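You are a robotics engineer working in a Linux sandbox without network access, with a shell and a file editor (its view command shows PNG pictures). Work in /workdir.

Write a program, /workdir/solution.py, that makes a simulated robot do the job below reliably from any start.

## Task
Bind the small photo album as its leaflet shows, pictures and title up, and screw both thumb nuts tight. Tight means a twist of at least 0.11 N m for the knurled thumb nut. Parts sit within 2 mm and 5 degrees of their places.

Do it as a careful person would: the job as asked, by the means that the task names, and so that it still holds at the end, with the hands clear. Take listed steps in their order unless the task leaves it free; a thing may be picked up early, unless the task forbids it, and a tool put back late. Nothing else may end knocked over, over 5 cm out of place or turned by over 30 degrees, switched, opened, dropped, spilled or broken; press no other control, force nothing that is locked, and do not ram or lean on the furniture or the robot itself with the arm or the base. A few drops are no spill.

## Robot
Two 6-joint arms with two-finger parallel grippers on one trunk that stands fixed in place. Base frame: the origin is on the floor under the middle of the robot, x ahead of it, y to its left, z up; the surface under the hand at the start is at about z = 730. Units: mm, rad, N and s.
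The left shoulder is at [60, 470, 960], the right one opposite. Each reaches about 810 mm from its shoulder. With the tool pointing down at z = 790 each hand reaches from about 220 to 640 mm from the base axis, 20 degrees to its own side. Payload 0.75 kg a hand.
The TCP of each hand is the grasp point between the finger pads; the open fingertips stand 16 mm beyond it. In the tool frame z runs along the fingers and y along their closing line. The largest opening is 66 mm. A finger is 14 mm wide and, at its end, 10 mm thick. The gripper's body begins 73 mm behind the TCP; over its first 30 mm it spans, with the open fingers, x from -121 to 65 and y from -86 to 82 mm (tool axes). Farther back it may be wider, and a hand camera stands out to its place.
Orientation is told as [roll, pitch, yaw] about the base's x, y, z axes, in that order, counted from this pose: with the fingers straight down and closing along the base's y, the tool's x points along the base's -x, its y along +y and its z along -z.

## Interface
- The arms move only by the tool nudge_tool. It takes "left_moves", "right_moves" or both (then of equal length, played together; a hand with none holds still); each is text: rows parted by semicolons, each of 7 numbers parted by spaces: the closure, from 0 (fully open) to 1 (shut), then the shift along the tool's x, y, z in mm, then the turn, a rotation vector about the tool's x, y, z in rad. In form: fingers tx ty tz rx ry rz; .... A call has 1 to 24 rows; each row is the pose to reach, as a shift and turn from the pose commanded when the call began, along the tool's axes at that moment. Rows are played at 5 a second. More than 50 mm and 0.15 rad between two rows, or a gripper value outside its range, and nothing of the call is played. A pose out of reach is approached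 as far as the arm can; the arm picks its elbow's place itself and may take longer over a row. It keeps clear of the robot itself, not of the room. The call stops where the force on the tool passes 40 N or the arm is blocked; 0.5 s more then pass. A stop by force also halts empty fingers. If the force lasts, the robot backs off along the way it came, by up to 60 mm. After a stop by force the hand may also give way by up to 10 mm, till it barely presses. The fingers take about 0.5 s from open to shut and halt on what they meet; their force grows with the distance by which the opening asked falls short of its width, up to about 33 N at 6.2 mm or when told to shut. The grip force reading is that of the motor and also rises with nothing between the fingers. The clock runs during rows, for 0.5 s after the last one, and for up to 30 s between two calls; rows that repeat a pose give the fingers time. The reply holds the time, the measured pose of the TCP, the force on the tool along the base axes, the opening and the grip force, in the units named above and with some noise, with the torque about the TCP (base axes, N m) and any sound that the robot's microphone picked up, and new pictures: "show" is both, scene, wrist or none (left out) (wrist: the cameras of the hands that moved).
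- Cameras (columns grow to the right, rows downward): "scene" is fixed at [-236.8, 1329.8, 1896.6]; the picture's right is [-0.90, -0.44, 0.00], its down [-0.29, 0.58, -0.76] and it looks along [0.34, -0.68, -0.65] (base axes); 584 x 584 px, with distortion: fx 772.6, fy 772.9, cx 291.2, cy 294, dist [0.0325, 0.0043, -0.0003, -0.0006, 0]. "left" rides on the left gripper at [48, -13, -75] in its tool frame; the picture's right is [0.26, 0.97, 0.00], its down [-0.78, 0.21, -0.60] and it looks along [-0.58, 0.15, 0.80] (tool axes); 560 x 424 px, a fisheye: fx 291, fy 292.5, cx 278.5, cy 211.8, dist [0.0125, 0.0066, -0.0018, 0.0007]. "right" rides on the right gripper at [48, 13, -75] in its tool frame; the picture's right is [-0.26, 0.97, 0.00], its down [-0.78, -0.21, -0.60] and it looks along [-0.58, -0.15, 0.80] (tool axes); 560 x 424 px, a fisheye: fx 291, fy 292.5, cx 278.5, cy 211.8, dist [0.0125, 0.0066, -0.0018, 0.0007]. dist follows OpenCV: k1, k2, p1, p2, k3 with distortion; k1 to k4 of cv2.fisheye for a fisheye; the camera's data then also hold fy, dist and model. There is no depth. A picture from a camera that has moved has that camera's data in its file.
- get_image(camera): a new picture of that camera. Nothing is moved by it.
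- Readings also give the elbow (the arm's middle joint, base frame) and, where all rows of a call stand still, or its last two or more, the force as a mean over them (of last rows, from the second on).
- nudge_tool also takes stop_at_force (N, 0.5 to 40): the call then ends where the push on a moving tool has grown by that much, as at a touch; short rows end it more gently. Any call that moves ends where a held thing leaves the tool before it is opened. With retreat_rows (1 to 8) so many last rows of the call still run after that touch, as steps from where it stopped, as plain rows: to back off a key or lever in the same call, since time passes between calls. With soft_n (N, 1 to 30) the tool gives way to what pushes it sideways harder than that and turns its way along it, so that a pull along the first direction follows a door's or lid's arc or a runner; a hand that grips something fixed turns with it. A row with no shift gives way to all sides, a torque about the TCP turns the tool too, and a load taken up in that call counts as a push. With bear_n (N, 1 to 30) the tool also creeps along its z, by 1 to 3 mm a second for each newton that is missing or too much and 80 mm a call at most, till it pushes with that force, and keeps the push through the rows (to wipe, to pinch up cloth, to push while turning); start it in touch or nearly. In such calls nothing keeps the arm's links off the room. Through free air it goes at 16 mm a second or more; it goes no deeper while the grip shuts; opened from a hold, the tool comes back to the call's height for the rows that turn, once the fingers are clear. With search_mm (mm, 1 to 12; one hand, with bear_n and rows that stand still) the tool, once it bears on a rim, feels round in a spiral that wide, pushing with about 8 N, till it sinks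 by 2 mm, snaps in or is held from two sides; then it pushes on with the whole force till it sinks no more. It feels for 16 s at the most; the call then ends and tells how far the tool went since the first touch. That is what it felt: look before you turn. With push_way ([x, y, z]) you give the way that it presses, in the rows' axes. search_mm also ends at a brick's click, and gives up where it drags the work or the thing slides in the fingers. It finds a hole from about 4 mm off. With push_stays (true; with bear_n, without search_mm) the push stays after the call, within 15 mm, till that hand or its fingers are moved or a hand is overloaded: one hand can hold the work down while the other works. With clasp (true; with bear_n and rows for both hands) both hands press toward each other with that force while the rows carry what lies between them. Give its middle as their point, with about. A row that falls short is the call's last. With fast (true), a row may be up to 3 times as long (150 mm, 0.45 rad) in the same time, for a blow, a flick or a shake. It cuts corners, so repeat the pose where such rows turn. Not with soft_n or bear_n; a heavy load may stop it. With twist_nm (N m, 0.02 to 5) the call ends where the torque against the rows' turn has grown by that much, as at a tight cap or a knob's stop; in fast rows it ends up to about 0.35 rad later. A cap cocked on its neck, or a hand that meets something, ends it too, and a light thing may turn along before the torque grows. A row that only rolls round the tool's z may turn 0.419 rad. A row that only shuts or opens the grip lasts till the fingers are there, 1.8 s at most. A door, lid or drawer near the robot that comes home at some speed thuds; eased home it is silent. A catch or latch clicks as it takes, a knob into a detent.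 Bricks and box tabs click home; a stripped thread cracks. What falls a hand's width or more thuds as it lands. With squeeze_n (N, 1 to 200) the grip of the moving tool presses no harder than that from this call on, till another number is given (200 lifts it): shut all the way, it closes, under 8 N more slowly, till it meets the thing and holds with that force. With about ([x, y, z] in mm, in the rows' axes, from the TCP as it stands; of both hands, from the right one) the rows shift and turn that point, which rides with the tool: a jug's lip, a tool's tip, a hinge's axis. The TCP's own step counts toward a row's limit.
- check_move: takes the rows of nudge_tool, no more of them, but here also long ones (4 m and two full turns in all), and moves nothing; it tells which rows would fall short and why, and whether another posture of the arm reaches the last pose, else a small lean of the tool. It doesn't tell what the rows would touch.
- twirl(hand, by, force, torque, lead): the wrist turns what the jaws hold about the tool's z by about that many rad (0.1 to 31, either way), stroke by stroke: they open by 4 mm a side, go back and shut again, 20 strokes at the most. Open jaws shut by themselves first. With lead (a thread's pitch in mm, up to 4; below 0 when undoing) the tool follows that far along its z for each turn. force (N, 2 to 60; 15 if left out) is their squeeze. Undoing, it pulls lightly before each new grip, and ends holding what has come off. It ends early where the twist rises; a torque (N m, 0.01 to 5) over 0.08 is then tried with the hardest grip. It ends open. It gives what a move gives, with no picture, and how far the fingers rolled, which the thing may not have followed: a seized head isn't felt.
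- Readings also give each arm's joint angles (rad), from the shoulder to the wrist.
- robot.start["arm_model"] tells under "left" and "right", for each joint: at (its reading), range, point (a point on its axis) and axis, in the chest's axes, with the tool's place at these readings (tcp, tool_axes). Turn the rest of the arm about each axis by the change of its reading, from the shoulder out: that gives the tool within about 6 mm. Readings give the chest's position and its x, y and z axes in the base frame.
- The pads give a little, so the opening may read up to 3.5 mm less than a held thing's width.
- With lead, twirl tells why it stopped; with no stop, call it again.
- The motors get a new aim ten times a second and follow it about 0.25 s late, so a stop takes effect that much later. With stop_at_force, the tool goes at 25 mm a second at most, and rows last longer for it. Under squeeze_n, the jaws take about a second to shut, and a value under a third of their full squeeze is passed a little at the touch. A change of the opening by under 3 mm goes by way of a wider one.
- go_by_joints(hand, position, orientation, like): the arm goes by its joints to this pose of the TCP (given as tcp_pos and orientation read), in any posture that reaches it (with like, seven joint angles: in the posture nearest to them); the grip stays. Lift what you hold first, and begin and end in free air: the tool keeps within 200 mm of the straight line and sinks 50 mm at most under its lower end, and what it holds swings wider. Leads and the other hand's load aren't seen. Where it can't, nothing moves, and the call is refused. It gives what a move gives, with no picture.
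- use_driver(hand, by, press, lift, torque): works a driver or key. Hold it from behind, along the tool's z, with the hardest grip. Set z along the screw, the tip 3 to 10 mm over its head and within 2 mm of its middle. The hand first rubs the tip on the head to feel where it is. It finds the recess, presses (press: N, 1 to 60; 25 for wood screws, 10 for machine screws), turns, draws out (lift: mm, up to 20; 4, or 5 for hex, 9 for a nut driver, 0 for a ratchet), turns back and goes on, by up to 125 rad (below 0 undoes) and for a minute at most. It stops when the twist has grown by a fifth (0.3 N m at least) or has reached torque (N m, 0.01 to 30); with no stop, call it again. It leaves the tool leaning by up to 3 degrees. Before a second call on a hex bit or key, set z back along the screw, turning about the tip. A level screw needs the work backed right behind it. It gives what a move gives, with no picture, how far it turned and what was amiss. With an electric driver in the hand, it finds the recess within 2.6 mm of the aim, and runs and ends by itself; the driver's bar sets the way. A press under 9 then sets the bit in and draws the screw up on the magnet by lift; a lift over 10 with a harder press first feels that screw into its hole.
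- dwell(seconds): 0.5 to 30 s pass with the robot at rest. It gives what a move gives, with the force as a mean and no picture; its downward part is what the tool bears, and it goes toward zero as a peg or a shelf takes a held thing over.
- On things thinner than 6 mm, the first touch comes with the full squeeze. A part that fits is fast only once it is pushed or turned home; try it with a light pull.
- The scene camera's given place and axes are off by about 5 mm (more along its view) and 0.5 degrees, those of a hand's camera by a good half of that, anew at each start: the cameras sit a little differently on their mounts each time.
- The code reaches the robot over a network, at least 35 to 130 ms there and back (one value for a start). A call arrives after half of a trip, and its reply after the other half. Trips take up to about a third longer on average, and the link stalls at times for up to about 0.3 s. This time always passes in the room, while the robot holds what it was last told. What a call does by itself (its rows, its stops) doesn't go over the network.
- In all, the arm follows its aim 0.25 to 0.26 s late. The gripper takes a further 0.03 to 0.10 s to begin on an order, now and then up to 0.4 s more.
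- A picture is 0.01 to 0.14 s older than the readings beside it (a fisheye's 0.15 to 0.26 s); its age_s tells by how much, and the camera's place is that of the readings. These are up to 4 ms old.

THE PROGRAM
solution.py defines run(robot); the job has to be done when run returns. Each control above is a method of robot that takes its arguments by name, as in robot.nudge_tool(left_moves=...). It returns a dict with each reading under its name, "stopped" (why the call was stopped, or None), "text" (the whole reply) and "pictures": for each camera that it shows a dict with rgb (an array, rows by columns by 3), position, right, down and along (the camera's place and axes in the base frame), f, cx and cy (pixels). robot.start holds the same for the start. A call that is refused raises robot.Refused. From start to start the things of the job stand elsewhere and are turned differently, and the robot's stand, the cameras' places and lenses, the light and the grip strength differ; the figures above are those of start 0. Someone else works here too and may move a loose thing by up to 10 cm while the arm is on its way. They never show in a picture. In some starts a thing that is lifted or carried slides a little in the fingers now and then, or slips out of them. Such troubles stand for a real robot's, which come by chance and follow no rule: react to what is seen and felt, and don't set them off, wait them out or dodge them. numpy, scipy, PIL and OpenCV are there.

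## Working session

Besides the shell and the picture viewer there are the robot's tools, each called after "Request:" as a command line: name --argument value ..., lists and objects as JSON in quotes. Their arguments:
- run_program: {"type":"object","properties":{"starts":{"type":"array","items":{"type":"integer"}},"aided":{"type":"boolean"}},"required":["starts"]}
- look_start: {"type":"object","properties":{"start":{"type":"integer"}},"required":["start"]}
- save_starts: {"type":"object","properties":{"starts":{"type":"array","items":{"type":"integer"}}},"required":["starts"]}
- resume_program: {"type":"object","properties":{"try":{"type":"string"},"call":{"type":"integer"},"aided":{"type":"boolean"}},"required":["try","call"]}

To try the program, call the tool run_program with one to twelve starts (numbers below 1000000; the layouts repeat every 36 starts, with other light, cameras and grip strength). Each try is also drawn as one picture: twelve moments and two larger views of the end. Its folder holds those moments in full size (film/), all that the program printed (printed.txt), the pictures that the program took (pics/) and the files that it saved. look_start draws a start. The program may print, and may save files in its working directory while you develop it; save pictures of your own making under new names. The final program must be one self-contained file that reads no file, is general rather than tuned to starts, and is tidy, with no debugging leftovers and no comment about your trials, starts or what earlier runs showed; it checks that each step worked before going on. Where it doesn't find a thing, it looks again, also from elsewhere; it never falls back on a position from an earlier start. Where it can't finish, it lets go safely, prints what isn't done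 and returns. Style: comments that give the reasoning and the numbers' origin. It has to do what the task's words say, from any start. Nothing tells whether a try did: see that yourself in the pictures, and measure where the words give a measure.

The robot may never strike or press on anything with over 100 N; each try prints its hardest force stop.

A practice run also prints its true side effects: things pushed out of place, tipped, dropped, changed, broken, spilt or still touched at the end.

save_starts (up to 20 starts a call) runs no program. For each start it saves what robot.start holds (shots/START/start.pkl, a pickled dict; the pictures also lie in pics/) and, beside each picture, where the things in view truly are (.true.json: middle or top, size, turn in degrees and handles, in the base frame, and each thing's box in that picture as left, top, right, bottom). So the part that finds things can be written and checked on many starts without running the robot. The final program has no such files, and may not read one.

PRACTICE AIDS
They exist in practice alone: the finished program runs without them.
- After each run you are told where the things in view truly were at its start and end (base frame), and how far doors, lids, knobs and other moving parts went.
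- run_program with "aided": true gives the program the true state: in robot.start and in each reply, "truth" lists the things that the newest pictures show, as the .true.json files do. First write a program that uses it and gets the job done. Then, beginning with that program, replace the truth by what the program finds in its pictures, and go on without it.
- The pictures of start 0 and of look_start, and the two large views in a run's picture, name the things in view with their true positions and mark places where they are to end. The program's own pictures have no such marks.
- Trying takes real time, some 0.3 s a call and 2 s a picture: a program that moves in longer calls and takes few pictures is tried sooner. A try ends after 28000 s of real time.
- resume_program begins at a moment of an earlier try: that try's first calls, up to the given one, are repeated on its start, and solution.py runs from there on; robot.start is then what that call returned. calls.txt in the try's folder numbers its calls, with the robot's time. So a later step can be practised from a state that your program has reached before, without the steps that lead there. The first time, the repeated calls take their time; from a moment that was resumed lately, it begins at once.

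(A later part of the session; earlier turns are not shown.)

```bash
cd /workdir; ls src; wc -l src/*; cat src/k_job.py
```

```text
a_geometry.py
b_kinematics.py
c_camera.py
d_shapes.py
e_fitting.py
f_calibration.py
g_arm.py
h_scene.py
i_planning.py
j_survey.py
jj_parting.py
k_job.py
y_dbg.py
    85 src/a_geometry.py
   123 src/b_kinematics.py
   189 src/c_camera.py
   147 src/d_shapes.py
   236 src/e_fitting.py
    67 src/f_calibration.py
   258 src/g_arm.py
   376 src/h_scene.py
   375 src/i_planning.py
   103 src/j_survey.py
   216 src/jj_parting.py
   531 src/k_job.py
   142 src/y_dbg.py
  2848 total
# ------------------------------------------------------------------------------------- the job

# Where to aim, relative to the posts, when a part has met their tips instead of going on.
RETRIES = [(0, 0), (0, 0), (0, 1.6), (0, -1.6), (1.6, 0), (-1.6, 0)]
EMPTY = 0.6         # an opening; the thinnest part, a page's board, holds the fingers wider apart
STROKE = 2.85       # the last joint tightens from this reading to its negative; its range is 3.14
# N m: a little over the 0.11 that is asked for. The arm stops late and so twists on until the pads
# slip on the nut's rim, which they do from about 0.14 N m with a weak grip.
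TWIST = 0.125

MOST_STEPS, MOST_SETBACKS, MOST_SEARCHES = 100, 18, 3   # the job itself takes about 30 steps


class Job(Hands):
    """Does one step after another, each chosen by what the pictures show at that time."""

    def __init__(self, robot):
        super().__init__(robot)
        self.scene, self.failures, self.searches = None, [], 0
        self.part, self.hold = None, None       # what is in the hand, and how
        self.waiting = None     # the same for the left hand, while both hold something
        self.low_edge = 1       # which of its long edges, by its own y, was nearer the fingertips

    @property
    def done(self):
        return self.scene is not None and sum(self.scene.nutted.values()) == 2

    def step(self):
        if self.scene is None:
            self.scene = self.survey()
            tell(self.scene, self.arms)  # dbg
        for x, tight in self.scene.nutted.items():
            if not tight:
                return self.screw(x)
        for part in self.scene.parts:
            if self.scene.is_threaded(part.shape, part.pose):
                return self.accept(part)
        plan = choose(self.scene, self.arms, self.failures)
        if plan is None:
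            self.searches += 1
            say('search for', self.scene.next_shape.name)  # dbg
            self.search(self.scene, self.searches)
            tell(self.scene)  # dbg
            return
        plan = self.approach(plan)
        if isinstance(plan, Pull):
            self.pull(plan)
        elif plan:
            where = plan.stuck and jammed(inverse(plan.part.pose) @ plan.stuck.pose)
            self.take(plan)
            if plan.stuck:
                (self.unwedge if plan.part.shape.is_page else self.shift_page)(plan.stuck, where)
            elif not (plan.wanted and self.seat() or plan.part.shape.is_blank and self.turn_over()):
                self.lay_down()

    def approach(self, plan):
        """Looks at a part from close by. Returns the plan as it then stands, if it still holds."""
        self.use(plan.arm)
        say('PLAN', describe(plan))  # dbg
        self.arm.grip(FULL_OPENING)
        far, near = plan.stations(self.scene)
        self.arm.travel(far)
        views = [self.arm.look()]
        self.arm.glide(near)
        views.append(self.arm.look())
        self.scene.update(views)
        if not plan.part.seen:      # it may have been moved between the two pictures
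            say('  unseen')  # dbg
            self.arm.glide(far)
            self.scene.update([views[1], self.arm.look()])
            self.arm.glide(near)
        anew = choose(self.scene, self.arms, self.failures, plan)
        say('  anew', describe(anew))  # dbg
        if anew is None or anew.arm is not plan.arm or anew.part is not plan.part:
            return None
        step = step_between(plan.tool, anew.tool)
        if np.linalg.norm(step[:3]) > 35 or np.linalg.norm(step[3:]) > 0.4:
            return None
        return anew

    def take(self, plan):
        arm, part, shape = self.arm, plan.part, plan.part.shape
        arm.grip(opening_for(shape))
        arm.glide(backed(plan.tool, 28), 10)
        arm.glide(backed(plan.tool, 14), 6)
        arm.trim(backed(plan.tool, 14), [(0, 0, FINGERTIP)], 0.9)
        self.failures.append(plan.tool)
        # Fingers that can't reach the full depth are pressed lightly on what is beneath them.
        arm.sink(arm.tool[2, 3] - plan.tool[2, 3] + min(plan.lift, 3.0), 4)
        say('  down', sb(plan.tool, arm.tool))  # dbg
        arm.relax()
        try:
            arm.grip(0)
        except Stopped:     # the fingers have scraped along what is beneath them
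            arm.take_aim()
            arm.grip(0)
        say('  closed', arm.opening, sb(plan.tool, arm.tool))  # dbg
        if not EMPTY < arm.opening < shape.width + 3:
            self.scene.parts.remove(part)       # if it is there, the next pictures will show it
            raise Setback(f"the fingers missed the {shape.name}")
        self.part, self.hold = part, centred(shape, inverse(arm.tool) @ part.pose, arm.opening)
        self.low_edge = np.sign(part.pose[:3, 1] @ arm.tool[:3, 2])
        # A part that reaches under the edge of the robot's stand is drawn out as it rises.
        below, under = arm.tool, STAND_FRONT + 5 - carry(part.pose, shape.top())[:, 0].min()
        if under > 0:
            arm.glide(backed(below, 20), 8)
        arm.glide(pose((max(under, 0), 0, 0)) @ backed(below, 45), 8)
        view = self.measure_hold()
        self.failures.pop()
        for other, rise in self.scene.rises(part, arm.tool @ self.hold, view).items():
            if other is plan.stuck and rise < 0:
                plan.stuck = None
            elif other is not plan.stuck and rise > 0:
                arm.glide(backed(below, 12), 8)
                arm.glide(below, 4, free=False)
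                self.let_go(arm.tool @ self.hold).riders.append(other)
                raise Setback(f"the {other.shape.name} comes up with the {shape.name}")
        part.riders.clear()
        self.scene.ground.free[self.scene.ground.cells(carry(part.pose, shape.top(2, 6)))] = 1

    def may_hold(self, shape):
        """Whether the opening suits a part; a page may be held by its photos, 36 mm wide."""
        least = 30 if shape.is_page else shape.width - 5
        return least < self.arm.opening < shape.width + 3

    def measure_hold(self):
        """Measures how the part sits in the fingers, where it may slide; returns the picture."""
        arm, shape = self.arm, self.part.shape
        view = arm.look()
        if not self.may_hold(shape):
            raise Setback(f"the {shape.name} has slipped")
        roll = 0.005 if shape is SPACER_STRIP else 0.06     # a spacer is too narrow to show it
        doubts = [spread(3, 1, 2, roll, 0.06, 0.015), spread(10, 2, 6, 2.5 * roll, 0.25, 0.03)]
        if shape is NUT:
            doubts = [spread(2, 0.5, 1, 0.01, 0.01, 0.01), spread(4, 0.5, 3, 0.01, 0.01, 0.01)]
        for doubt in doubts:
            fit = Fit(shape, [view], arm.tool @ self.hold, doubt)
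            say('  hold', sb(self.hold, inverse(arm.tool) @ fit.pose), 'n%d %.2f' % (fit.support, fit.share), arm.opening)  # dbg
            if believable(fit) and fit.share > 0.5:
                break
        if believable(fit):
            self.hold = inverse(arm.tool) @ fit.pose
        elif shape is not NUT:      # the fingers hide most of a nut
            raise Setback(f"the {shape.name} isn't to be seen in the fingers")
        return view

    def let_go(self, place):
        """Opens the fingers and draws back; the part is taken to lie at this pose."""
        arm, part = self.arm, self.part
        arm.relax()
        arm.grip(opening_for(part.shape))
        self.part = None
        part.put_at(place)
        arm.glide(backed(arm.tool, 50), 8)
        arm.grip(FULL_OPENING)
        return part

    def seat(self):
        """Puts the held part in its place. Returns False if it can't be done with this hold."""
        plan = plan_seating(self.scene, self.arm, self.part, self.hold)
        if plan is None:
            return False
        return (self.set_on_post if self.part.shape is NUT else self.thread)(plan[0])

    def holding(self, place, height, aside=(0, 0)):
        """The tool's pose that has the held part at a height over a place."""
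        return pose((*aside, height)) @ place @ inverse(self.hold)

    def heights(self):
        """How far each hole of the held part is above its seat."""
        return self.scene.offsets(self.part.shape, self.arm.tool @ self.hold)[1]

    def thread(self, seat):
        """Lowers a leaf over both posts. It is on once it has sunk well below their tips."""
        arm, shape, tips = self.arm, self.part.shape, POST_TOP - self.scene.stack_height
        arm.travel(self.holding(seat, tips + 35))
        self.measure_hold()
        for aside in RETRIES:
            plan = plan_seating(self.scene, arm, self.part, self.hold, [seat])
            if plan is None:
                return False
            arm.glide(self.holding(seat, tips + 15, aside), 7)
            arm.glide(self.holding(seat, tips + 5, aside), 4)
            self.measure_hold()
            arm.trim(self.holding(seat, tips + 5, aside), carry(self.hold, shape.holes), 0.6)
            say('  over', sb(raised(seat, tips), arm.tool @ self.hold))  # dbg
            depth = np.clip(tips - plan[1], 7, 10)
            arm.sink(self.heights().mean() - tips + depth, 3)
            self.measure_hold()
            say('  in', sb(raised(seat, tips), arm.tool @ self.hold), self.heights() - tips, 'lift %.1f' % plan[1])  # dbg
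            if self.heights().max() < tips - depth / 2:
                if self.heights().mean() > plan[1] + 2:
                    arm.glide(self.holding(seat, plan[1]), 4, free=False)
                self.inspect(self.let_go(seat))
                return True
            arm.glide(raised(arm.tool, 25), 6, free=False)
        raise Setback(f"the {shape.name} doesn't go onto the posts")

    def set_on_post(self, seat):
        """Lowers a nut onto its post, where it holds so that lifting it would lift the album.

        It sinks by only 3.5 mm, and a picture doesn't tell its height that well. So it is first
        touched down on the front cover, 35 mm from the post.
        """
        arm, scene = self.arm, self.scene
        beside = seat.copy()
        beside[:3, 3] = carry(scene.jig, (0.45 * scene.free_post, 10, scene.stack_height))
        arm.travel(self.holding(beside, 30))
        for aside in RETRIES:
            self.measure_hold()
            arm.glide(self.holding(beside, 20), 8)
            arm.glide(self.holding(beside, 3), 4)
            if not arm.touch_down(5):
                raise Setback("the nut doesn't meet the front cover")
            # The picture is sure only across its line of sight.
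            nut = arm.tool @ self.hold
            sight = nut[:3, 3] - arm.kinematics.camera_pose(arm.joints)[:3, 3]
            say('  gauge %.1f' % (nut[2, 3] - beside[2, 3]))  # dbg
            self.hold = inverse(arm.tool) @ pose(sight * (beside - nut)[2, 3] / sight[2]) @ nut
            arm.glide(self.holding(beside, 28), 8)
            arm.glide(self.holding(seat, NUT_SINKS + 18, aside), 8)
            arm.glide(self.holding(seat, NUT_SINKS + 5, aside), 4)
            if arm.trim(self.holding(seat, NUT_SINKS + 5, aside), [self.hold[:3, 3]], 0.5) > 2:
                arm.glide(raised(arm.tool, 15), 6)
                continue
            say('  over', sb(seat, arm.tool @ self.hold))  # dbg
            arm.sink(self.heights()[0], 3)
            arm.touch_down(3)
            say('  in', sb(seat, arm.tool @ self.hold))  # dbg
            miss, height = scene.offsets(NUT, arm.tool @ self.hold)
            if miss[0] < 4 and height[0] < 0.6 * NUT_SINKS:
                self.let_go(seat)
                return True
            arm.glide(raised(arm.tool, 20), 6, free=False)
        raise Setback("the nut doesn't go onto its post")

    def inspect(self, part):
        """Measures where a part that was just let go has come to lie."""
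        views = [self.arm.look()]
        self.arm.glide(backed(self.arm.tool, 40))
        views.append(self.arm.look())
        fit = confirmed(part.shape, views, part.pose, spread(2, 2, 3, 0.04, 0.04, 0.02), part.shape is NUT)
        say('  PLACED', part.shape.name, fit and (sb(part.pose, fit.pose), round(fit.support), round(fit.share, 2)))  # dbg
        if fit:
            part.take_over(fit)
        else:
            self.scene.parts.remove(part)
            self.look_at(self.scene, part.middle)

    def accept(self, part):
        """Takes a part that is on the posts into the album."""
        scene = self.scene
        if part.shape is NUT:
            scene.nutted[scene.free_post] = False
        else:
            if scene.offsets(part.shape, part.pose)[1].max() > 2.5:
                self.press_down(part)
            scene.stacked.append(part.shape)
        scene.parts.remove(part)
        self.failures.clear()
        self.searches = 0
        say('DONE', part.shape.name)  # dbg

    def upright_over(self, spot):
        """Takes the arm that best reaches a spot, and returns its tool's pose, fingertips there."""
        places = [tool_pose(*spot + (0, 0, FINGERTIP), yaw) for yaw in np.arange(8) * np.pi / 4]
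        options = [(reach_costs(arm, place[None])[0] + 0.1 * (arm is not self.arm), arm, place)
                   for arm in self.arms for place in places if arm.reaches(place, raised(place, 60))]
        if not options:
            raise Setback("no hand reaches the posts")
        _, arm, place = min(options, key=lambda option: option[0])
        self.use(arm)
        return place

    def press_down(self, part):
        """Pushes a leaf that hangs on the posts down, beside the hole that is higher."""
        say('  press down', self.scene.offsets(part.shape, part.pose))  # dbg
        higher = max(part.shape.holes, key=lambda hole: carry(part.pose, hole)[2])
        spot = carry(part.pose, higher * (0.6, 1, 1))
        place = self.upright_over(np.r_[spot[:2], JIG_TOP + self.scene.stack_height])
        self.arm.grip(0)
        self.arm.travel(raised(place, 45))
        self.arm.glide(raised(place, -2), 4, free=False)
        self.arm.glide(raised(place, 45), 10)

    def lay_down(self):
        """Lays the held part where it is out of the way and easy to take again."""
        arm, part = self.arm, self.part
        grasp = inverse(self.hold)
        if part.shape is NUT:       # as nearly upright as the hand can set it down
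            grasp = (tool_pose(0, 0, NUT_HEAD + 1.5, 0, np.clip(tilt_of(grasp), TILTS[0], TILTS[-1]))
                     @ pose(-carry(self.hold, (0, 0, NUT_HEAD))))
        elif arm.opening < part.shape.height + 1:   # on its edge; leaning, it falls back as it lay
            grasp = (pose((0, self.low_edge * part.shape.width / 2, 2), (self.low_edge * 0.35, 0, 0))
                     @ inverse(centred(SPACER_STRIP, self.hold, 0)))
        place = plan_parking(self.scene, self.arms, arm, part, grasp)
        say('  lay down', place is not None and show(place))  # dbg
        if place is None:
            place, grasp = part.pose, inverse(self.hold)
        arm.travel(backed(place @ grasp, 45))
        if part.shape is not NUT:
            with contextlib.suppress(Setback):      # if it can't be seen, it is laid down blindly
                self.measure_hold()
                grasp = inverse(self.hold)
        arm.glide(backed(place @ grasp, 14), 10)
        arm.glide(place @ grasp, 5, free=False)
        self.let_go(place).laid = True

    def turn_over(self):
        """Tips the held leaf onto its other side. Returns False if this hold doesn't allow it."""
        plan = plan_turning(self.scene, self.arm, self.part, inverse(self.hold))
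        say('  turn over', plan and (show(plan[0]), plan[1], self.arm.joints_for(plan[0])))  # dbg
        if plan is None:
            return False
        tool, spot = plan
        self.arm.travel(raised(tool, 120))
        self.arm.glide(raised(tool, 15))
        self.arm.glide(raised(tool, -2), 5, free=False)
        self.scene.parts.remove(self.let_go(pose(spot)))
        self.look_at(self.scene, spot)
        tell(self.scene)  # dbg
        return True

    def shift_page(self, page, where):
        """Lays down the page that hangs on the held spacer, with room for the fingers beside it.

        `where` is the page's pose in the spacer's axes.
        """
        arm, spacer = self.arm, inverse(where)
        place = plan_parking(self.scene, self.arms, arm, page, inverse(self.hold @ where), spacer)
        say('  shift page', place is not None and show(place))  # dbg
        place = page.pose if place is None else place
        arm.travel(self.holding(place @ spacer, 45))
        self.measure_hold()
        arm.glide(self.holding(place @ spacer, 14), 10)
        arm.glide(self.holding(place @ spacer, 0), 5, free=False)
        self.let_go(place @ spacer)
        page.put_at(place)
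        page.laid = True
        self.look_at(self.scene, page.middle)
        tell(self.scene)  # dbg

    def unwedge(self, spacer, wedge):
        """Works a spacer out of the held page with the other hand, and lays both down."""
        holder, (left, right), shunned = self.arm, self.arms, []
        helper = right if holder is left else left
        holder.glide(raised(holder.tool, 940 - holder.tool[2, 3]))
        while True:
            draw = Draw(wedge, inverse(self.hold), shunned)
            place = None
            if draw.cost < np.inf:
                place = plan_parting(self.scene, holder, helper, self.hold, draw)
            if place is None or len(shunned) > 2:
                raise Setback("a spacer stays stuck in a page")
            say('  parting', show(place), show(wedge), 'way', draw.way, draw.length, 'H', draw.holding[:2, 3], 'B', draw.helping[:2, 3])  # dbg
            holder.travel(place @ inverse(self.hold))
            with contextlib.suppress(Setback):      # an upright page may be too dark to be seen
                self.measure_hold()
            if not self.may_hold(self.part.shape):
                raise Setback(f"the {self.part.shape.name} has slipped")
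            parting, apart = Parting(holder, helper, self.hold, draw), False
            try:
                apart = parting.work()
            finally:
                self.hold, wedge = parting.hold, parting.spacer
                for arm in self.arms:
                    arm.take_aim()
                if apart or not has_hold_of(holder, PAGES[0]):
                    self.draw_apart({holder: (self.part, self.hold), helper: (spacer, parting.grip)})
                else:
                    helper.grip(SPACER_WIDTH + 23)
                    helper.glide(helper.tool @ pose((0, 0, -70)))
                    helper.park()
            if apart:
                return self.recover()
            shunned.append(draw.way)

    def draw_apart(self, loads):
        """Takes the hands away from each other, and measures how each holds its load by now.

        The left hand is the one to wait, since the table reaches under it where it parks.
        """
        left, right = self.arms
        for arm in self.arms:
            self.arm, (self.part, self.hold) = arm, loads[arm]
            with contextlib.suppress(Setback):
                arm.glide(arm.tool @ pose((0, 0, -70)))
                left.park() if arm is left else right.travel(tool_pose(400, -100, 960, np.pi))
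                self.measure_hold()
            arm.take_aim()
            if arm is left:
                self.waiting = self.part, self.hold

    def pull(self, plan):
        arm = self.arm
        self.failures.append(plan.tool)
        arm.grip(0)
        arm.glide(plan.tool @ pose((0, 0, -40)), 10)
        arm.glide(plan.tool @ pose((0, 0, -12)), 8)
        arm.glide(raised(plan.tool, -1.5), 4, free=False)
        say('  hook', sb(plan.tool, arm.tool))  # dbg
        arm.glide(pose(plan.way) @ raised(plan.tool, -1.5), 6, free=False)
        arm.glide(pose(-0.15 * plan.way) @ raised(arm.tool, 8), 6, free=False)
        arm.rise()
        self.scene.parts.remove(plan.part)
        self.look_at(self.scene, plan.part.middle + plan.way / 2)

    def screw(self, x):
        """Runs a nut down its post, in strokes of the last joint alone, until it resists twice.

        The arm stops a quarter of a second late, and meanwhile the fingers roll off a nut that is
        fast. So the strokes are slow, and slower still once the nut has resisted.
        """
        top = self.upright_over(self.scene.post(x)[:3, 3] - (0, 0, 1))
        arm, resisted = self.arm, False
        top = top @ pose(rotation=(0, 0, arm.joints_for(top)[5] * arm.kinematics.unscrews - STROKE))
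        arm.grip(opening_for(NUT))
        arm.travel(raised(top, 30))
        for stroke in range(16):
            place = raised(top, -0.5 * min(stroke, 6))      # the nut sinks 0.7 mm with a stroke
            miss = (arm.tool - place)[:3, 3]
            if np.linalg.norm(miss) > 4:
                arm.glide(raised(place, 14), 6)
                arm.glide(raised(place, 1), 4)
            elif miss[2] > 1:
                arm.press(miss[2])
            arm.trim(place, [(0, 0, FINGERTIP)], 0.6 if stroke == 0 or resisted else 1.2)
            arm.relax()
            arm.grip(0)
            if not self.may_hold(NUT):
                del self.scene.nutted[x]
                raise Setback("there is no nut on the post")
            before = arm.tool  # dbg
            if stroke % 8 == 0 and not resisted:        # a light push makes the thread catch
                arm.press(3)
            try:
                arm.roll(*((STROKE - 1.5, 0.07) if resisted else (-STROKE, 0.22)), twist_nm=TWIST)
                resisted = False
                say('    ', stroke, 'free', (before - place)[:3, 3], (arm.tool - place)[:3, 3], arm.last[arm.side + '_ft_torque'][2], arm.last[arm.side + '_gripper_force'])  # dbg
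            except Stopped as stop:
                twisted = "torque" in str(stop)
                self.scene.nutted[x], resisted = resisted and twisted, twisted
                say('    ', stroke, 'STOP', (before - place)[:3, 3], (arm.tool - place)[:3, 3], 'at %.2f' % (arm.joints[5] * arm.kinematics.unscrews), arm.last[arm.side + '_gripper_force'])  # dbg
                arm.take_aim()
            arm.relax()
            arm.grip(opening_for(NUT))
            spy(arm, stroke)  # dbg
            if self.scene.nutted[x]:
                arm.glide(raised(arm.tool, 50), 8)
                return
            if np.linalg.norm((arm.tool - place)[:2, 3]) > 3:
                arm.glide(raised(arm.tool, 20), 6)
            arm.roll(STROKE)
        raise Setback("the nut doesn't come tight")

    def get_clear(self):
        """After a setback: draws the hand up and lays down what it still holds."""
        arm, scene = self.arm, self.scene
        arm.take_aim()
        arm.grip(0 if self.part else min(FULL_OPENING, max(arm.opening + 8, opening_for(NUT))))
        if self.part and arm.opening < EMPTY:
            scene.parts.remove(self.part)
            self.part = None
        elif self.part and scene.is_threaded(self.part.shape, arm.tool @ self.hold):
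            self.let_go(arm.tool @ self.hold)
        arm.rise()
        if self.part:
            self.lay_down()
        if self.waiting:
            self.use(self.arms[0])
            (self.part, self.hold), self.waiting = self.waiting, None
            self.get_clear()

    def recover(self):
        """Gets clear and looks at what has become of the spot where the hand was."""
        spot = carry(self.arm.tool, (0, 0, FINGERTIP))
        self.get_clear()
        if self.scene:
            self.look_at(self.scene, spot)
            tell(self.scene)  # dbg

    def work(self):
        """Goes on until the album is bound, or until too many steps have failed."""
        setbacks, shaken = [], False
        for _ in range(MOST_STEPS):
            try:
                if shaken:
                    self.recover()
                shaken = False
                self.step()
            except Exception as setback:    # also a refused call, or a fit that has no solution
                say('SETBACK', setback, '' if isinstance(setback, Setback) else 'CRASH ' + __import__('traceback').format_exc())  # dbg
                setbacks, shaken = setbacks + [setback], True
            if self.done or len(setbacks) > MOST_SETBACKS or self.searches > MOST_SEARCHES:
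                break
            if self.arm.robot.n > CAP: break  # dbg
        print('setbacks', len(setbacks), 'calls', self.arm.robot.n, 'cpu %.0f' % time.process_time())  # dbg
        if setbacks and not self.done:
            print(f"The last setback was that {setbacks[-1]}.")

    def leave(self):
        """Lets go of whatever is still held, takes the hand away and tells what isn't done."""
        for act in (self.get_clear, self.arm.park):
                act()
        stacked, nutted = (self.scene.stacked, self.scene.nutted) if self.scene else ([], {})
        undone = [f"the {shape.name} isn't on the posts" for shape in LEAVES[len(stacked):]]
        undone += ["a thumb nut isn't tight"] * (2 - sum(nutted.values()))
        print("Not done: " + "; ".join(undone) + "." if undone else "The album is bound.")


def centred(shape, hold, opening):
    """A hold as the jaws make it: they turn a part square and push it to their middle."""
    if shape is NUT:
        return pose((0, -carry(hold, (0, 0, NUT_HEAD))[1], 0)) @ hold
    side = np.sign(hold[1, 1])
    along = unit(hold[:3, 0] * (1, 0, 1))
    across = (0, side, 0) if shape is SPACER_STRIP else unit(hold[:3, 1] - hold[:3, 1] @ along * along)
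    # A page that is held by its photos sits off the middle; the pads give by about 1.3 mm.
    aside = side * max(0.0, shape.width - opening - 1.3) / 2 * shape.is_page
    return pose((hold[0, 3], aside, hold[2, 3]),
                np.column_stack([along, across, np.cross(along, across)]))


def run(robot):
    robot = Tap(robot)  # dbg
    job = Job(robot)
    try:
        job.work()
    finally:
        job.leave()
```

```bash
cd /workdir; cat src/g_arm.py src/jj_parting.py
```

```text
# ------------------------------------------------------------------------------------ the arms

TRAVEL_HEIGHT = 875.0       # of the TCP: what it holds clears the robot's stand and the posts
# While a joint turns backward or forward, its aim leads it by about this much (rad), against its
# friction and the arm's weight; the shoulder's lead also grows with its load. These are first
# values, and each arm learns its own as it moves.
LEADS = np.array([[-2.5, -16, -12.5, -2, -3, -2], [2.5, 4, 2, 2, 3, 3]]) / 1000
LEADS_PER_LOAD = np.array([[0, -12, 0, 0, 0, 0], [0, -3, 0, 0, 0, 0]]) / 1000
LEAST_STEPS = np.array([1, 2, 3, 1, 1, 1]) / 1000       # a joint sticks or overshoots below these
STIFFNESS = np.array([155, 230, 330, 68, 160, 15]) * 1000.0     # N mm for each rad of lead, measured


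class Setback(Exception):
    """A step didn't work out as planned; the job looks afresh and tries again."""


class Stopped(Setback):
    """The robot ended a move by itself; where it then aims is no longer known."""


def tool_pose(x, y, z, yaw, tilt=0.0):
    """Fingers down, the camera toward the yaw; a tilt lowers the camera's side."""
    return flat_pose(x, y, z, yaw + np.pi) @ pose(rotation=FINGERS_DOWN @ turn((0, -tilt, 0)))


def backed(tool, distance):
    """The tool drawn back upward, but in the plane between its fingers if it leans sideways."""
    return pose(unit((0, 0, 1) - tool[2, 1] * tool[:3, 1]) * distance) @ tool


def command(moves, **options):
    """Plays, in one call, a row for each of the joints' aims that `moves` gives for an arm."""
    rows = {arm.side + "_moves": ";".join(
        " ".join(f"{number:.5f}" for number in (arm.closure, *step)) for step in arm.steps_to(aims))
        for arm, aims in moves.items()}
    reply = next(iter(moves)).robot.nudge_tool(**rows, **options)
    stop = reply["stopped"] or "out of reach" in reply["text"] and "out of reach"
    for arm, aims in moves.items():
        arm.read(reply)
        arm.aim = arm.neutral if stop else aims[-1]
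    if stop:
        raise Stopped(f"the arm was {stop}")
    return reply


class Arm:
    """Moves one hand to true poses, allowing for the arm's errors, its sag and its friction."""

    def __init__(self, robot, side):
        self.robot, self.side = robot, side
        self.kinematics = Kinematics(robot.start, side)
        self.read(robot.start)
        self.aim, self.learnt, self.lessons = self.joints, LEADS.copy(), np.zeros((2, 6))
        self.closure, self.cast = 0.0, None

    def read(self, reply):
        # The tool's pose is read more finely than the joints are, so they are taken from it.
        rotation = Rotation.from_euler("xyz", reply[self.side + "_orientation"]).as_matrix()
        reading = pose(reply[self.side + "_tcp_pos"], rotation @ FINGERS_DOWN)
        joints = np.array(reply[self.side + "_joint angles"])[JOINTS]
        finer = self.kinematics.joints_for_reading(reading, joints)
        self.joints = joints if finer is None else finer
        self.opening, self.squeeze = (reply[f"{self.side}_gripper_{name}"] for name in ("width", "force"))
        self.last = reply

    @property
    def tool(self):
        return self.kinematics.true_pose(self.joints)

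    def leads(self, joints):
        return self.learnt + LEADS_PER_LOAD * self.kinematics.loads(joints)[0]

    @property
    def neutral(self):
        """The aims at which the joints press on nothing and their friction alone holds them."""
        return self.joints + self.leads(self.joints).mean(0)

    def reaches(self, *places):
        return all(self.kinematics.joints_for(place) is not None for place in places)

    def joints_for(self, place):
        joints = self.kinematics.joints_for(place)
        if joints is None:
            raise Setback(f"the {self.side} hand can't reach {place[:3, 3].round()}")
        return joints

    def joints_along(self, places):
        """The readings that take the tool through poses, each of them near the one before."""
        path, last = [], self.joints
        for place in places:
            last = self.kinematics.joints_for_reading(place, last)
            if last is None:
                raise Setback(f"the {self.side} hand can't reach {place[:3, 3].round()}")
            path.append(last - self.kinematics.slack(last, self.kinematics.errors))
        return path

    def aims_against(self, place, point, force):
        """Aims that build up a force at a point, with the tool at a pose nearby.

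        The joints are springs, so their aims must lead by what they bear.
        """
        joints, = self.joints_along([place])
        tool, jacobian = self.kinematics.jacobian(joints)
        torques = np.r_[force, np.cross(point - tool[:3, 3], force)] @ jacobian
        goal = joints + self.leads(joints).mean(0) + torques / STIFFNESS
        return [self.aim + (goal - self.aim) * share for share in self.eased(8)]

    def steps_to(self, aims):
        """Rows count from the last command."""
        start = self.kinematics.read_pose(self.aim)
        return [step_between(start, self.kinematics.read_pose(aim)) for aim in aims]

    def play(self, aims, **options):
        """Commands the joints' aims. A call takes 24 rows, and their turns are under a half turn."""
        while len(aims):
            count = np.cumprod([np.linalg.norm(step[3:]) < 3 for step in self.steps_to(aims[:24])]).sum()
            reply, aims = command({self: aims[:count]}, **options), aims[count:]
        return reply

    def take_aim(self):
        """Commands the arm to stay where it stands, so that its last command is known again."""
        self.aim = self.neutral
        reading = self.kinematics.read_pose(self.aim)
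        orientation = Rotation.from_matrix(reading[:3, :3] @ FINGERS_DOWN).as_euler("xyz")
        self.read(self.robot.go_by_joints(
            hand=self.side, position=reading[:3, 3].tolist(), orientation=orientation.tolist(),
            like=np.insert(self.joints, 2, 0).tolist()))

    def follow(self, path, free=True):
        """Takes the joints along a path. Their aims first take up the friction, then lead them.

        `free` tells that the hand will touch nothing, so that the move shows the leads.
        """
        before, wanted = self.joints, path[-1] - self.joints
        way, lead = ((wanted > 0).astype(int), range(6)), self.aim - before
        usual = self.leads(path[-1])[way]
        # A joint that is still stuck under the usual lead needs more for a small step.
        stuck = free & ((lead - usual) * wanted > 0) & (abs(wanted) < 0.008)
        needed = np.where(abs(wanted) < LEAST_STEPS, self.aim - path[-1],
                          np.where(stuck, lead, usual))
        self.play([joints + lead + (needed - lead) * min(1.0, (row + 1) / 2)
                   for row, joints in enumerate([before, *path])])
        # Joints stick and slip, so one move tells little: the leads are a running mean.
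        moved = free & ((self.joints - before) * np.sign(wanted) > 0.008)
        self.lessons[way] += moved
        self.learnt[way] += (moved * np.clip(self.aim - self.joints - usual, -0.008, 0.008)
                             / np.minimum(self.lessons[way] + 2, 12))

    def relax(self):
        self.play([self.neutral] * 2)

    def trim(self, place, points, tolerance):
        """Brings points that ride with the tool over the spots where a pose would put them.

        The big joints stick and slip by more than a millimetre, so the wrist alone takes out a
        small miss. Returns how far the worst point still is off.
        """
        for left in range(6, -1, -1):
            tool, jacobian = self.kinematics.jacobian(self.joints)
            misses = (carry(place, points) - carry(self.tool, points))[:, :2]
            worst = np.linalg.norm(misses, axis=1).max()
            if worst < tolerance or not left:
                say('      trim', 6 - left, 'worst %.2f' % worst)  # dbg
                return worst
            if worst > 4:
                self.glide(place, 3)
                continue
            slopes = np.vstack([(jacobian[:3, 3:].T + np.cross(jacobian[3:, 3:].T, lever)).T[:2]
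                                for lever in np.asarray(points) @ tool[:3, :3].T])
            step = np.linalg.solve(slopes.T @ slopes + 400 * np.eye(3), slopes.T @ misses.ravel())
            self.follow([self.joints + np.r_[0, 0, 0, step] * share for share in self.eased(3)])

    @staticmethod
    def eased(rows):
        """Shares of a way that set off and arrive gently, at most 1.6 / rows apart."""
        rows = max(3, int(np.ceil(rows)))
        return (1 - np.cos(np.arange(1, rows + 1) * np.pi / rows)) / 2

    def glide(self, place, pace=20.0, free=True):
        """Goes straight to a pose nearby, at about `pace` mm a row.

        It goes slower where the joints turn by over 4 mrad a millimetre, or the arm would swing.
        """
        start = self.tool
        step = step_between(start, place)

        def path(shares):
            return self.joints_along(stepped(start, step * share) for share in shares)

        turns = abs(path((0.5, 1))[1] - self.joints)
        length = max(np.linalg.norm(step[:3]), turns[:3].max() / 0.004)
        rows = max(length / pace, np.linalg.norm(step[3:]) / 0.07)
        self.follow(path(self.eased(rows)), free)

    def sink(self, depth, pace):
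        """Goes down from where the hand stands, so that a trim is kept, until it may touch."""
        self.glide(backed(self.tool, -depth), pace, free=False)

    def press(self, depth):
        """Lowers the shoulder alone, which drags nothing sideways; returns how far the hand sank.

        A hand that is held up presses with about a newton for each millimetre that it is short.
        """
        height, lever = self.tool[2, 3], self.kinematics.jacobian(self.joints)[1][2, 1]
        step = np.eye(6)[1] * -depth / lever
        self.follow([self.joints + step * share for share in self.eased(3)], free=False)
        return height - self.tool[2, 3]

    def touch_down(self, steps):
        """Presses down in steps of 5 mm until the hand is held up; returns whether it was."""
        return any(self.press(5) < 1.0 for _ in range(steps))

    def roll(self, angle, pace=0.4, **options):
        """Turns the last joint alone, to an angle that counts anticlockwise from its middle."""
        goal = np.r_[self.aim[:5], angle * self.kinematics.unscrews]
        rows = int(abs(goal[5] - self.aim[5]) / pace) + 1
        return self.play([*np.linspace(self.aim, goal, rows + 1)[1:], goal], **options)

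    def swing(self, goal):
        """Turns all joints evenly, which keeps a hand that points down at about its height."""
        way = [self.kinematics.read_pose(joints) for joints in np.linspace(self.joints, goal, 9)]
        steps = np.array([step_between(*pair) for pair in itertools.pairwise(way)])
        rows = 8 * np.linalg.norm(steps.reshape(-1, 2, 3) / [[27], [0.082]], axis=2).max()
        self.follow([self.joints + (goal - self.joints) * share for share in self.eased(rows)])

    def rise(self):
        """Goes up, and forward too if the fingers have reached under the edge of the stand."""
        x, _, z = self.tool[:3, 3]
        if z < TRAVEL_HEIGHT - 10:
            self.glide(pose((max(0.0, 230 - x), 0, TRAVEL_HEIGHT - z)) @ self.tool)

    def travel(self, place):
        """Goes to a pose by way of the travelling height."""
        ways = [raised(place, max(0.0, TRAVEL_HEIGHT - less - place[2, 3])) for less in (0, 20, 40)]
        above = next((way for way in ways if self.reaches(way)), ways[0])
        goal = self.joints_for(above)
        self.rise()
        self.swing(goal)
        if above[2, 3] > place[2, 3]:
            self.glide(place)

    def park(self):
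        """Draws the hand back to its own side, clear of the work and of the other arm."""
        side = np.sign(self.kinematics.shoulder[1])
        self.travel(tool_pose(330, side * 500, 980, np.pi))

    def grip(self, opening, **options):
        self.closure = np.clip(1 - opening / FULL_OPENING, 0, 1)
        self.play([self.aim] * 3, **options)

    def look(self):
        """A picture, taken after the arm has had time to come to rest."""
        picture = self.play([self.aim] * 2, show="wrist")["pictures"][self.side]
        view = View(self.kinematics, picture, self.joints, self.opening)
        if self.cast is not None:
            view.balance(self.cast)
        record(self, 'look', view)  # dbg
        return view
# -------------------------------------------------------------------- a spacer stuck in a page
# A spacer may be jammed between a page's board and its photos, faster than the pads can hold.
# But it creeps under a steady pull, by up to 0.1 mm a second at 20 N. So the hands draw it out
# patiently, in the air, facing each other with the page upright between them.

# What a grip bears for long, for each newton of its squeeze: a pull, and the moments (mm) with
# which a page and a spacer twist the jaws open. These are about 60 % of the limits.
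PULL, PAGE_MOMENT, SPACER_MOMENT = 0.6, 23.0, 14.0
BITE = 12.0                         # how far the fingertips reach past what they hold
HANDS_APART = 70.0                  # across the page, so that the grippers' bodies don't meet
FLIP = pose((0, 0, SPACER), (np.pi, 0, 0))      # a spacer's two sides are alike
SPACER_BODY = patch(LENGTH, SPACER_WIDTH, SPACER / 2, 2)
PHOTOS = (-81, -27, PAGE_BOARD), (81, 8.5, PAGE_BOARD)      # opposite corners
BOARD = (-85, -29, PAGE_BOARD), (85, 29, PAGE_BOARD)


def from_photos(points):
    return np.linalg.norm((points - np.clip(points, *PHOTOS))[..., :2], axis=-1)


def jammed(place):
    """The pose of one of the two in the other's axes, level with it as the jam holds it."""
    return flat_pose(*place[:2, 3], 0, yaw_of(place))


def pivot_of(spacer):
    """Where the jam holds a spacer that has this pose in the page's axes."""
    points, middles = carry(spacer, SPACER_BODY), []
    for corners in (PHOTOS, BOARD):
        nearest = np.clip(points, *corners)
        apart = np.linalg.norm((points - nearest)[:, :2], axis=1)
        middles.append(nearest[apart < apart.min() + 0.5].mean(0))
    return np.mean(middles, 0)


def pull_borne(holding, helping, pivot, way):
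    """The pull for each newton of squeeze. The jam bears no moment for long, so the grips do."""
    on_page, on_spacer = (abs(np.cross(tool[..., :3, 3] - pivot, way)[..., 2])
                          for tool in (holding, helping))
    return 1 / np.maximum(on_page / PAGE_MOMENT, np.maximum(on_spacer / SPACER_MOMENT, 1 / PULL))


class Draw:
    """The quickest way to draw a spacer out of a page; all is in the page's axes.

    `holding` and `helping` are the hands' poses and `way` is the spacer's direction. The page's
    hand stands at `held` until the other has taken over.
    """

    def __init__(self, spacer, held=pose((999, 0, 0)), shunned=()):
        self.spacer = spacer = raised(jammed(spacer), 0.5)
        self.cost, self.helping = np.inf, spacer
        holds = np.array([tool_pose(x, 0, PAGE_BOARD / 2 + FINGERTIP - BITE,
                                    np.pi * (held[1, 1] > 0)) for x in range(-66, 67, 6)])
        helps = np.array([end @ pose((x, 0, SPACER / 2 + BITE - FINGERTIP))
                          for end in (spacer, spacer @ HALF_TURN) for x in range(4, 75, 5)])
        helps = helps[np.linalg.norm((helps - held)[:, :2, 3], axis=1) > HANDS_APART]
        for way in ring(24):
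            if len(helps) and all(way @ other < 0.8 for other in shunned):
                costs, length = self.costs(holds, helps, way)
                i, j = np.unravel_index(costs.argmin(), costs.shape)
                if costs[i, j] < self.cost:
                    self.cost, self.length, self.way = costs[i, j], length, way
                    self.holding, self.helping = holds[i], helps[j]

    def costs(self, holds, helps, way):
        """The cost of a direction for each pair of poses, and how far the spacer must go."""
        shifts = np.arange(0, 300, 4)[:, None] * way
        bodies = carry(self.spacer, SPACER_BODY) + shifts[:, None]
        count = max(1, np.cumprod(from_photos(bodies).min(1) == 0).sum())
        shifts, bodies = shifts[:count], bodies[:count]
        pivots = np.array([pivot_of(pose(shift) @ self.spacer) for shift in shifts])
        costs = (1 / pull_borne(holds[:, None, None], helps[:, None], pivots, way)).sum(2) + 8
        # A part that is pushed rather than pulled buckles in the jaws, as the jam's grip narrows.
        outward = helps[:, :3, 0]
        costs *= 3 - way[0] * np.tanh((pivots[-1, 0] - holds[:, :1, 3]) / 20) - outward @ way
        # A hand near its part's end has little to spare if it slips.
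        costs *= 1 + (holds[:, :1, 3] / 75) ** 8 + (
            np.linalg.norm((helps - self.spacer)[:, :2, 3], axis=1) / 70) ** 8
        # The hands keep clear of each other, and each of the other's part.
        jutting = bodies[(28 < abs(bodies[..., 1])) & (abs(bodies[..., 1]) < 50), 0]
        fingers = spots_of(helps, patch(22, 62))[:, None] + shifts[:, None]
        apart = holds[:, None, None, :3, 3] - helps[:, None, :3, 3] - shifts
        possible = ((abs(holds[:, :1, 3] - jutting).min(1, initial=99) > 16)[:, None]
                    & (abs(fingers[..., :2]) > (88, 32)).any(3).all((1, 2))
                    & (np.linalg.norm(apart, axis=3).min(2) > HANDS_APART))
        # The rim of a hole in the spacer catches on the photos' edge, and the spacer may stray.
        for side in (-1, 1):
            gaps = from_photos(bodies[:, side * SPACER_BODY[:, 0] > HOLE_X - 8]).min(1)
            if gaps[0] > 0:
                costs *= 1 + (min(8, gaps[0]) / (gaps.min() + 0.1)) ** 2
        return np.where(possible, costs, np.inf), 4 * count


def plan_parting(scene, holder, helper, hold, draw):
    """An upright pose for a held page at which both hands can work, or None.

    A part may spring from the fingers as it comes free. So the spot is low, and as far as both
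    arms allow from the table's right edge, which is 260 mm from the jig.
    """
    upright = (-np.copysign(np.pi / 2, holder.kinematics.shoulder[1]), 0, 0)
    grasps = {holder: [inverse(hold), draw.holding, pose(-40 * draw.way) @ draw.holding],
              helper: [draw.helping @ pose((0, 0, -90)), draw.helping,
                       pose((draw.length + 70) * draw.way) @ draw.helping]}
    pair = np.vstack([PAGES[0].top(90), carry(draw.spacer, SPACER_STRIP.top(90))])
    options = []
    for y, yaw in itertools.product((0, 80, 160), np.arange(24) * np.pi / 12):
        place = (pose((430, y, 930), upright) @ flat_pose(0, 0, 0, yaw)
                 @ pose(-pivot_of(draw.spacer)))
        joints = [[arm.kinematics.joints_for(place @ grasp) for grasp in grasps[arm]]
                  for arm in grasps]
        if any(each is None for own in joints for each in own):
            continue
        way = np.array([holder.kinematics.true_pose(each)
                        for each in np.linspace(holder.joints, joints[0][0], 12)])
        nearest, _, lowest = spots_of(way @ hold, pair).min((0, 1))
        lowest = min(lowest, (place @ grasps[helper][-1])[2, 3] - 60)
        roll = abs(np.array(joints)[..., 5]).max()
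        if nearest > STAND_FRONT or lowest > STAND_TOP:
            cost = sum(reach_costs(arm, place @ np.array(grasps[arm])).max() for arm in grasps)
            cost += (roll / 2.2) ** 6 + max(0, 840 - lowest) / 20
            if cost < 6:
                options.append((cost + max(0, scene.jig[1, 3] + 140 - y) / 80, place))
    return min(options, key=lambda option: option[0], default=(np.inf, None))[1]


def has_hold_of(arm, shape):
    """Whether a hand has a part across its width, if need be askew or by a page's photos."""
    return arm.opening > 0.5 * shape.width and arm.squeeze > 10


class Parting:
    """Both hands at a page and its spacer. `hold` and `grip` are how each holds its own part, and
    `spacer` is its pose in the page's axes."""

    def __init__(self, holder, helper, hold, draw):
        self.holder, self.helper, self.draw, self.spacer = holder, helper, draw, draw.spacer
        self.hold, self.grip = hold, inverse(draw.helping) @ draw.spacer @ FLIP

    @property
    def page(self):
        return self.holder.tool @ self.hold

    def read(self, reply):
        """Takes both arms' readings, and returns where they have the spacer in the page's axes."""
        self.holder.read(reply)
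        self.helper.read(reply)
        return inverse(self.page) @ self.helper.tool @ self.grip @ FLIP

    def take(self, arm, part, grasp, shape):
        """Has a hand let go, draw back and take a deep grip on a part that the other holds up."""
        place = part @ grasp
        before = place @ pose((0, 0, -BITE - 12))
        arm.grip(min(FULL_OPENING, shape.width + 23))
        arm.glide(arm.tool @ pose((0, 0, min(0, step_between(arm.tool, before)[2]))), 8, free=False)
        arm.glide(before, 10)
        arm.trim(before, [(0, 0, FINGERTIP)], 2)
        arm.glide(place, 6, free=False)
        arm.relax()
        arm.grip(0)
        say('  taken', shape.name, sb(place, arm.tool), arm.opening, arm.squeeze)  # dbg
        if abs(arm.opening - shape.width) > 4:
            raise Setback(f"the {arm.side} hand missed its grip on a page and its spacer")
        return centred(shape, inverse(arm.tool) @ part, shape.width)

    def take_spacer(self):
        spacer = self.page @ self.spacer @ FLIP
        self.grip = self.take(self.helper, spacer, inverse(self.grip), SPACER_STRIP)
        self.spacer = self.read(self.helper.last)

    def take_page(self):
        page = self.helper.tool @ self.grip @ FLIP @ inverse(self.spacer)
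        self.hold = self.take(self.holder, page, self.draw.holding, PAGES[0])
        self.spacer = self.read(self.holder.last)

    @property
    def clearance(self):
        return from_photos(carry(self.spacer, SPACER_BODY)).min()

    def pull(self, place, squeeze):
        """Pulls for half a minute, with the page at a pose. Returns how far the spacer has come for
        each newton."""
        holder, helper, pivot = self.holder, self.helper, pivot_of(self.spacer)
        holding, helping = inverse(self.hold), self.spacer @ FLIP @ inverse(self.grip)
        newtons = squeeze * pull_borne(holding, helping, pivot, self.draw.way)
        if self.clearance > 5:      # with less, the arms' friction would keep them where they are
            newtons = max(newtons, 8)
        way, point = place[:3, :3] @ self.draw.way, carry(place, pivot)
        command({holder: holder.aims_against(place @ holding, point, -newtons * way),
                 helper: helper.aims_against(place @ helping, point, newtons * way)})
        now = self.read(holder.robot.dwell(seconds=30))
        step = (now - self.spacer)[:3, 3] * (1, 1, 0)
        self.spacer = pose(step) @ self.spacer
        tension = np.subtract(*(arm.last[arm.side + "_wrist_force"] for arm in (holder, helper)))  # dbg
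        say('  pull', show(now)[[0, 1, 2, 5]], (from_photos(carry(now, SPACER_BODY)) == 0).sum(), round(self.clearance), 'F %.0f' % newtons, (place[:3, :3].T @ tension / 2).round(), holder.opening, helper.opening)  # dbg
        return step @ self.draw.way / newtons

    def work(self):
        """Goes on till the hands are apart, and returns True; or till the spacer stalls."""
        holder, helper = self.holder, self.helper
        helper.grip(SPACER_WIDTH + 23)
        helper.travel(self.page @ self.draw.helping @ pose((0, 0, -90)))
        self.take_spacer()
        self.take_page()
        peek(self)  # dbg
        place, squeeze, paces = self.page, min(holder.squeeze, helper.squeeze), []
        # In half a minute a newton draws the spacer by 0.05 to 0.16 mm.
        while len(paces) < 5 or len(paces) < 100 and np.mean(paces[-4:]) > 0.012:
            paces.append(self.pull(place, squeeze))
            if len(paces) % 12 == 0 or paces[-1] > 0.5: peek(self)  # dbg
            # The parts' twist in the jaws may feign 20 mm of the way.
            if self.clearance > 30 or not (has_hold_of(holder, PAGES[0])
                                           and has_hold_of(helper, SPACER_STRIP)):
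                return True
        peek(self)  # dbg
        return False
```

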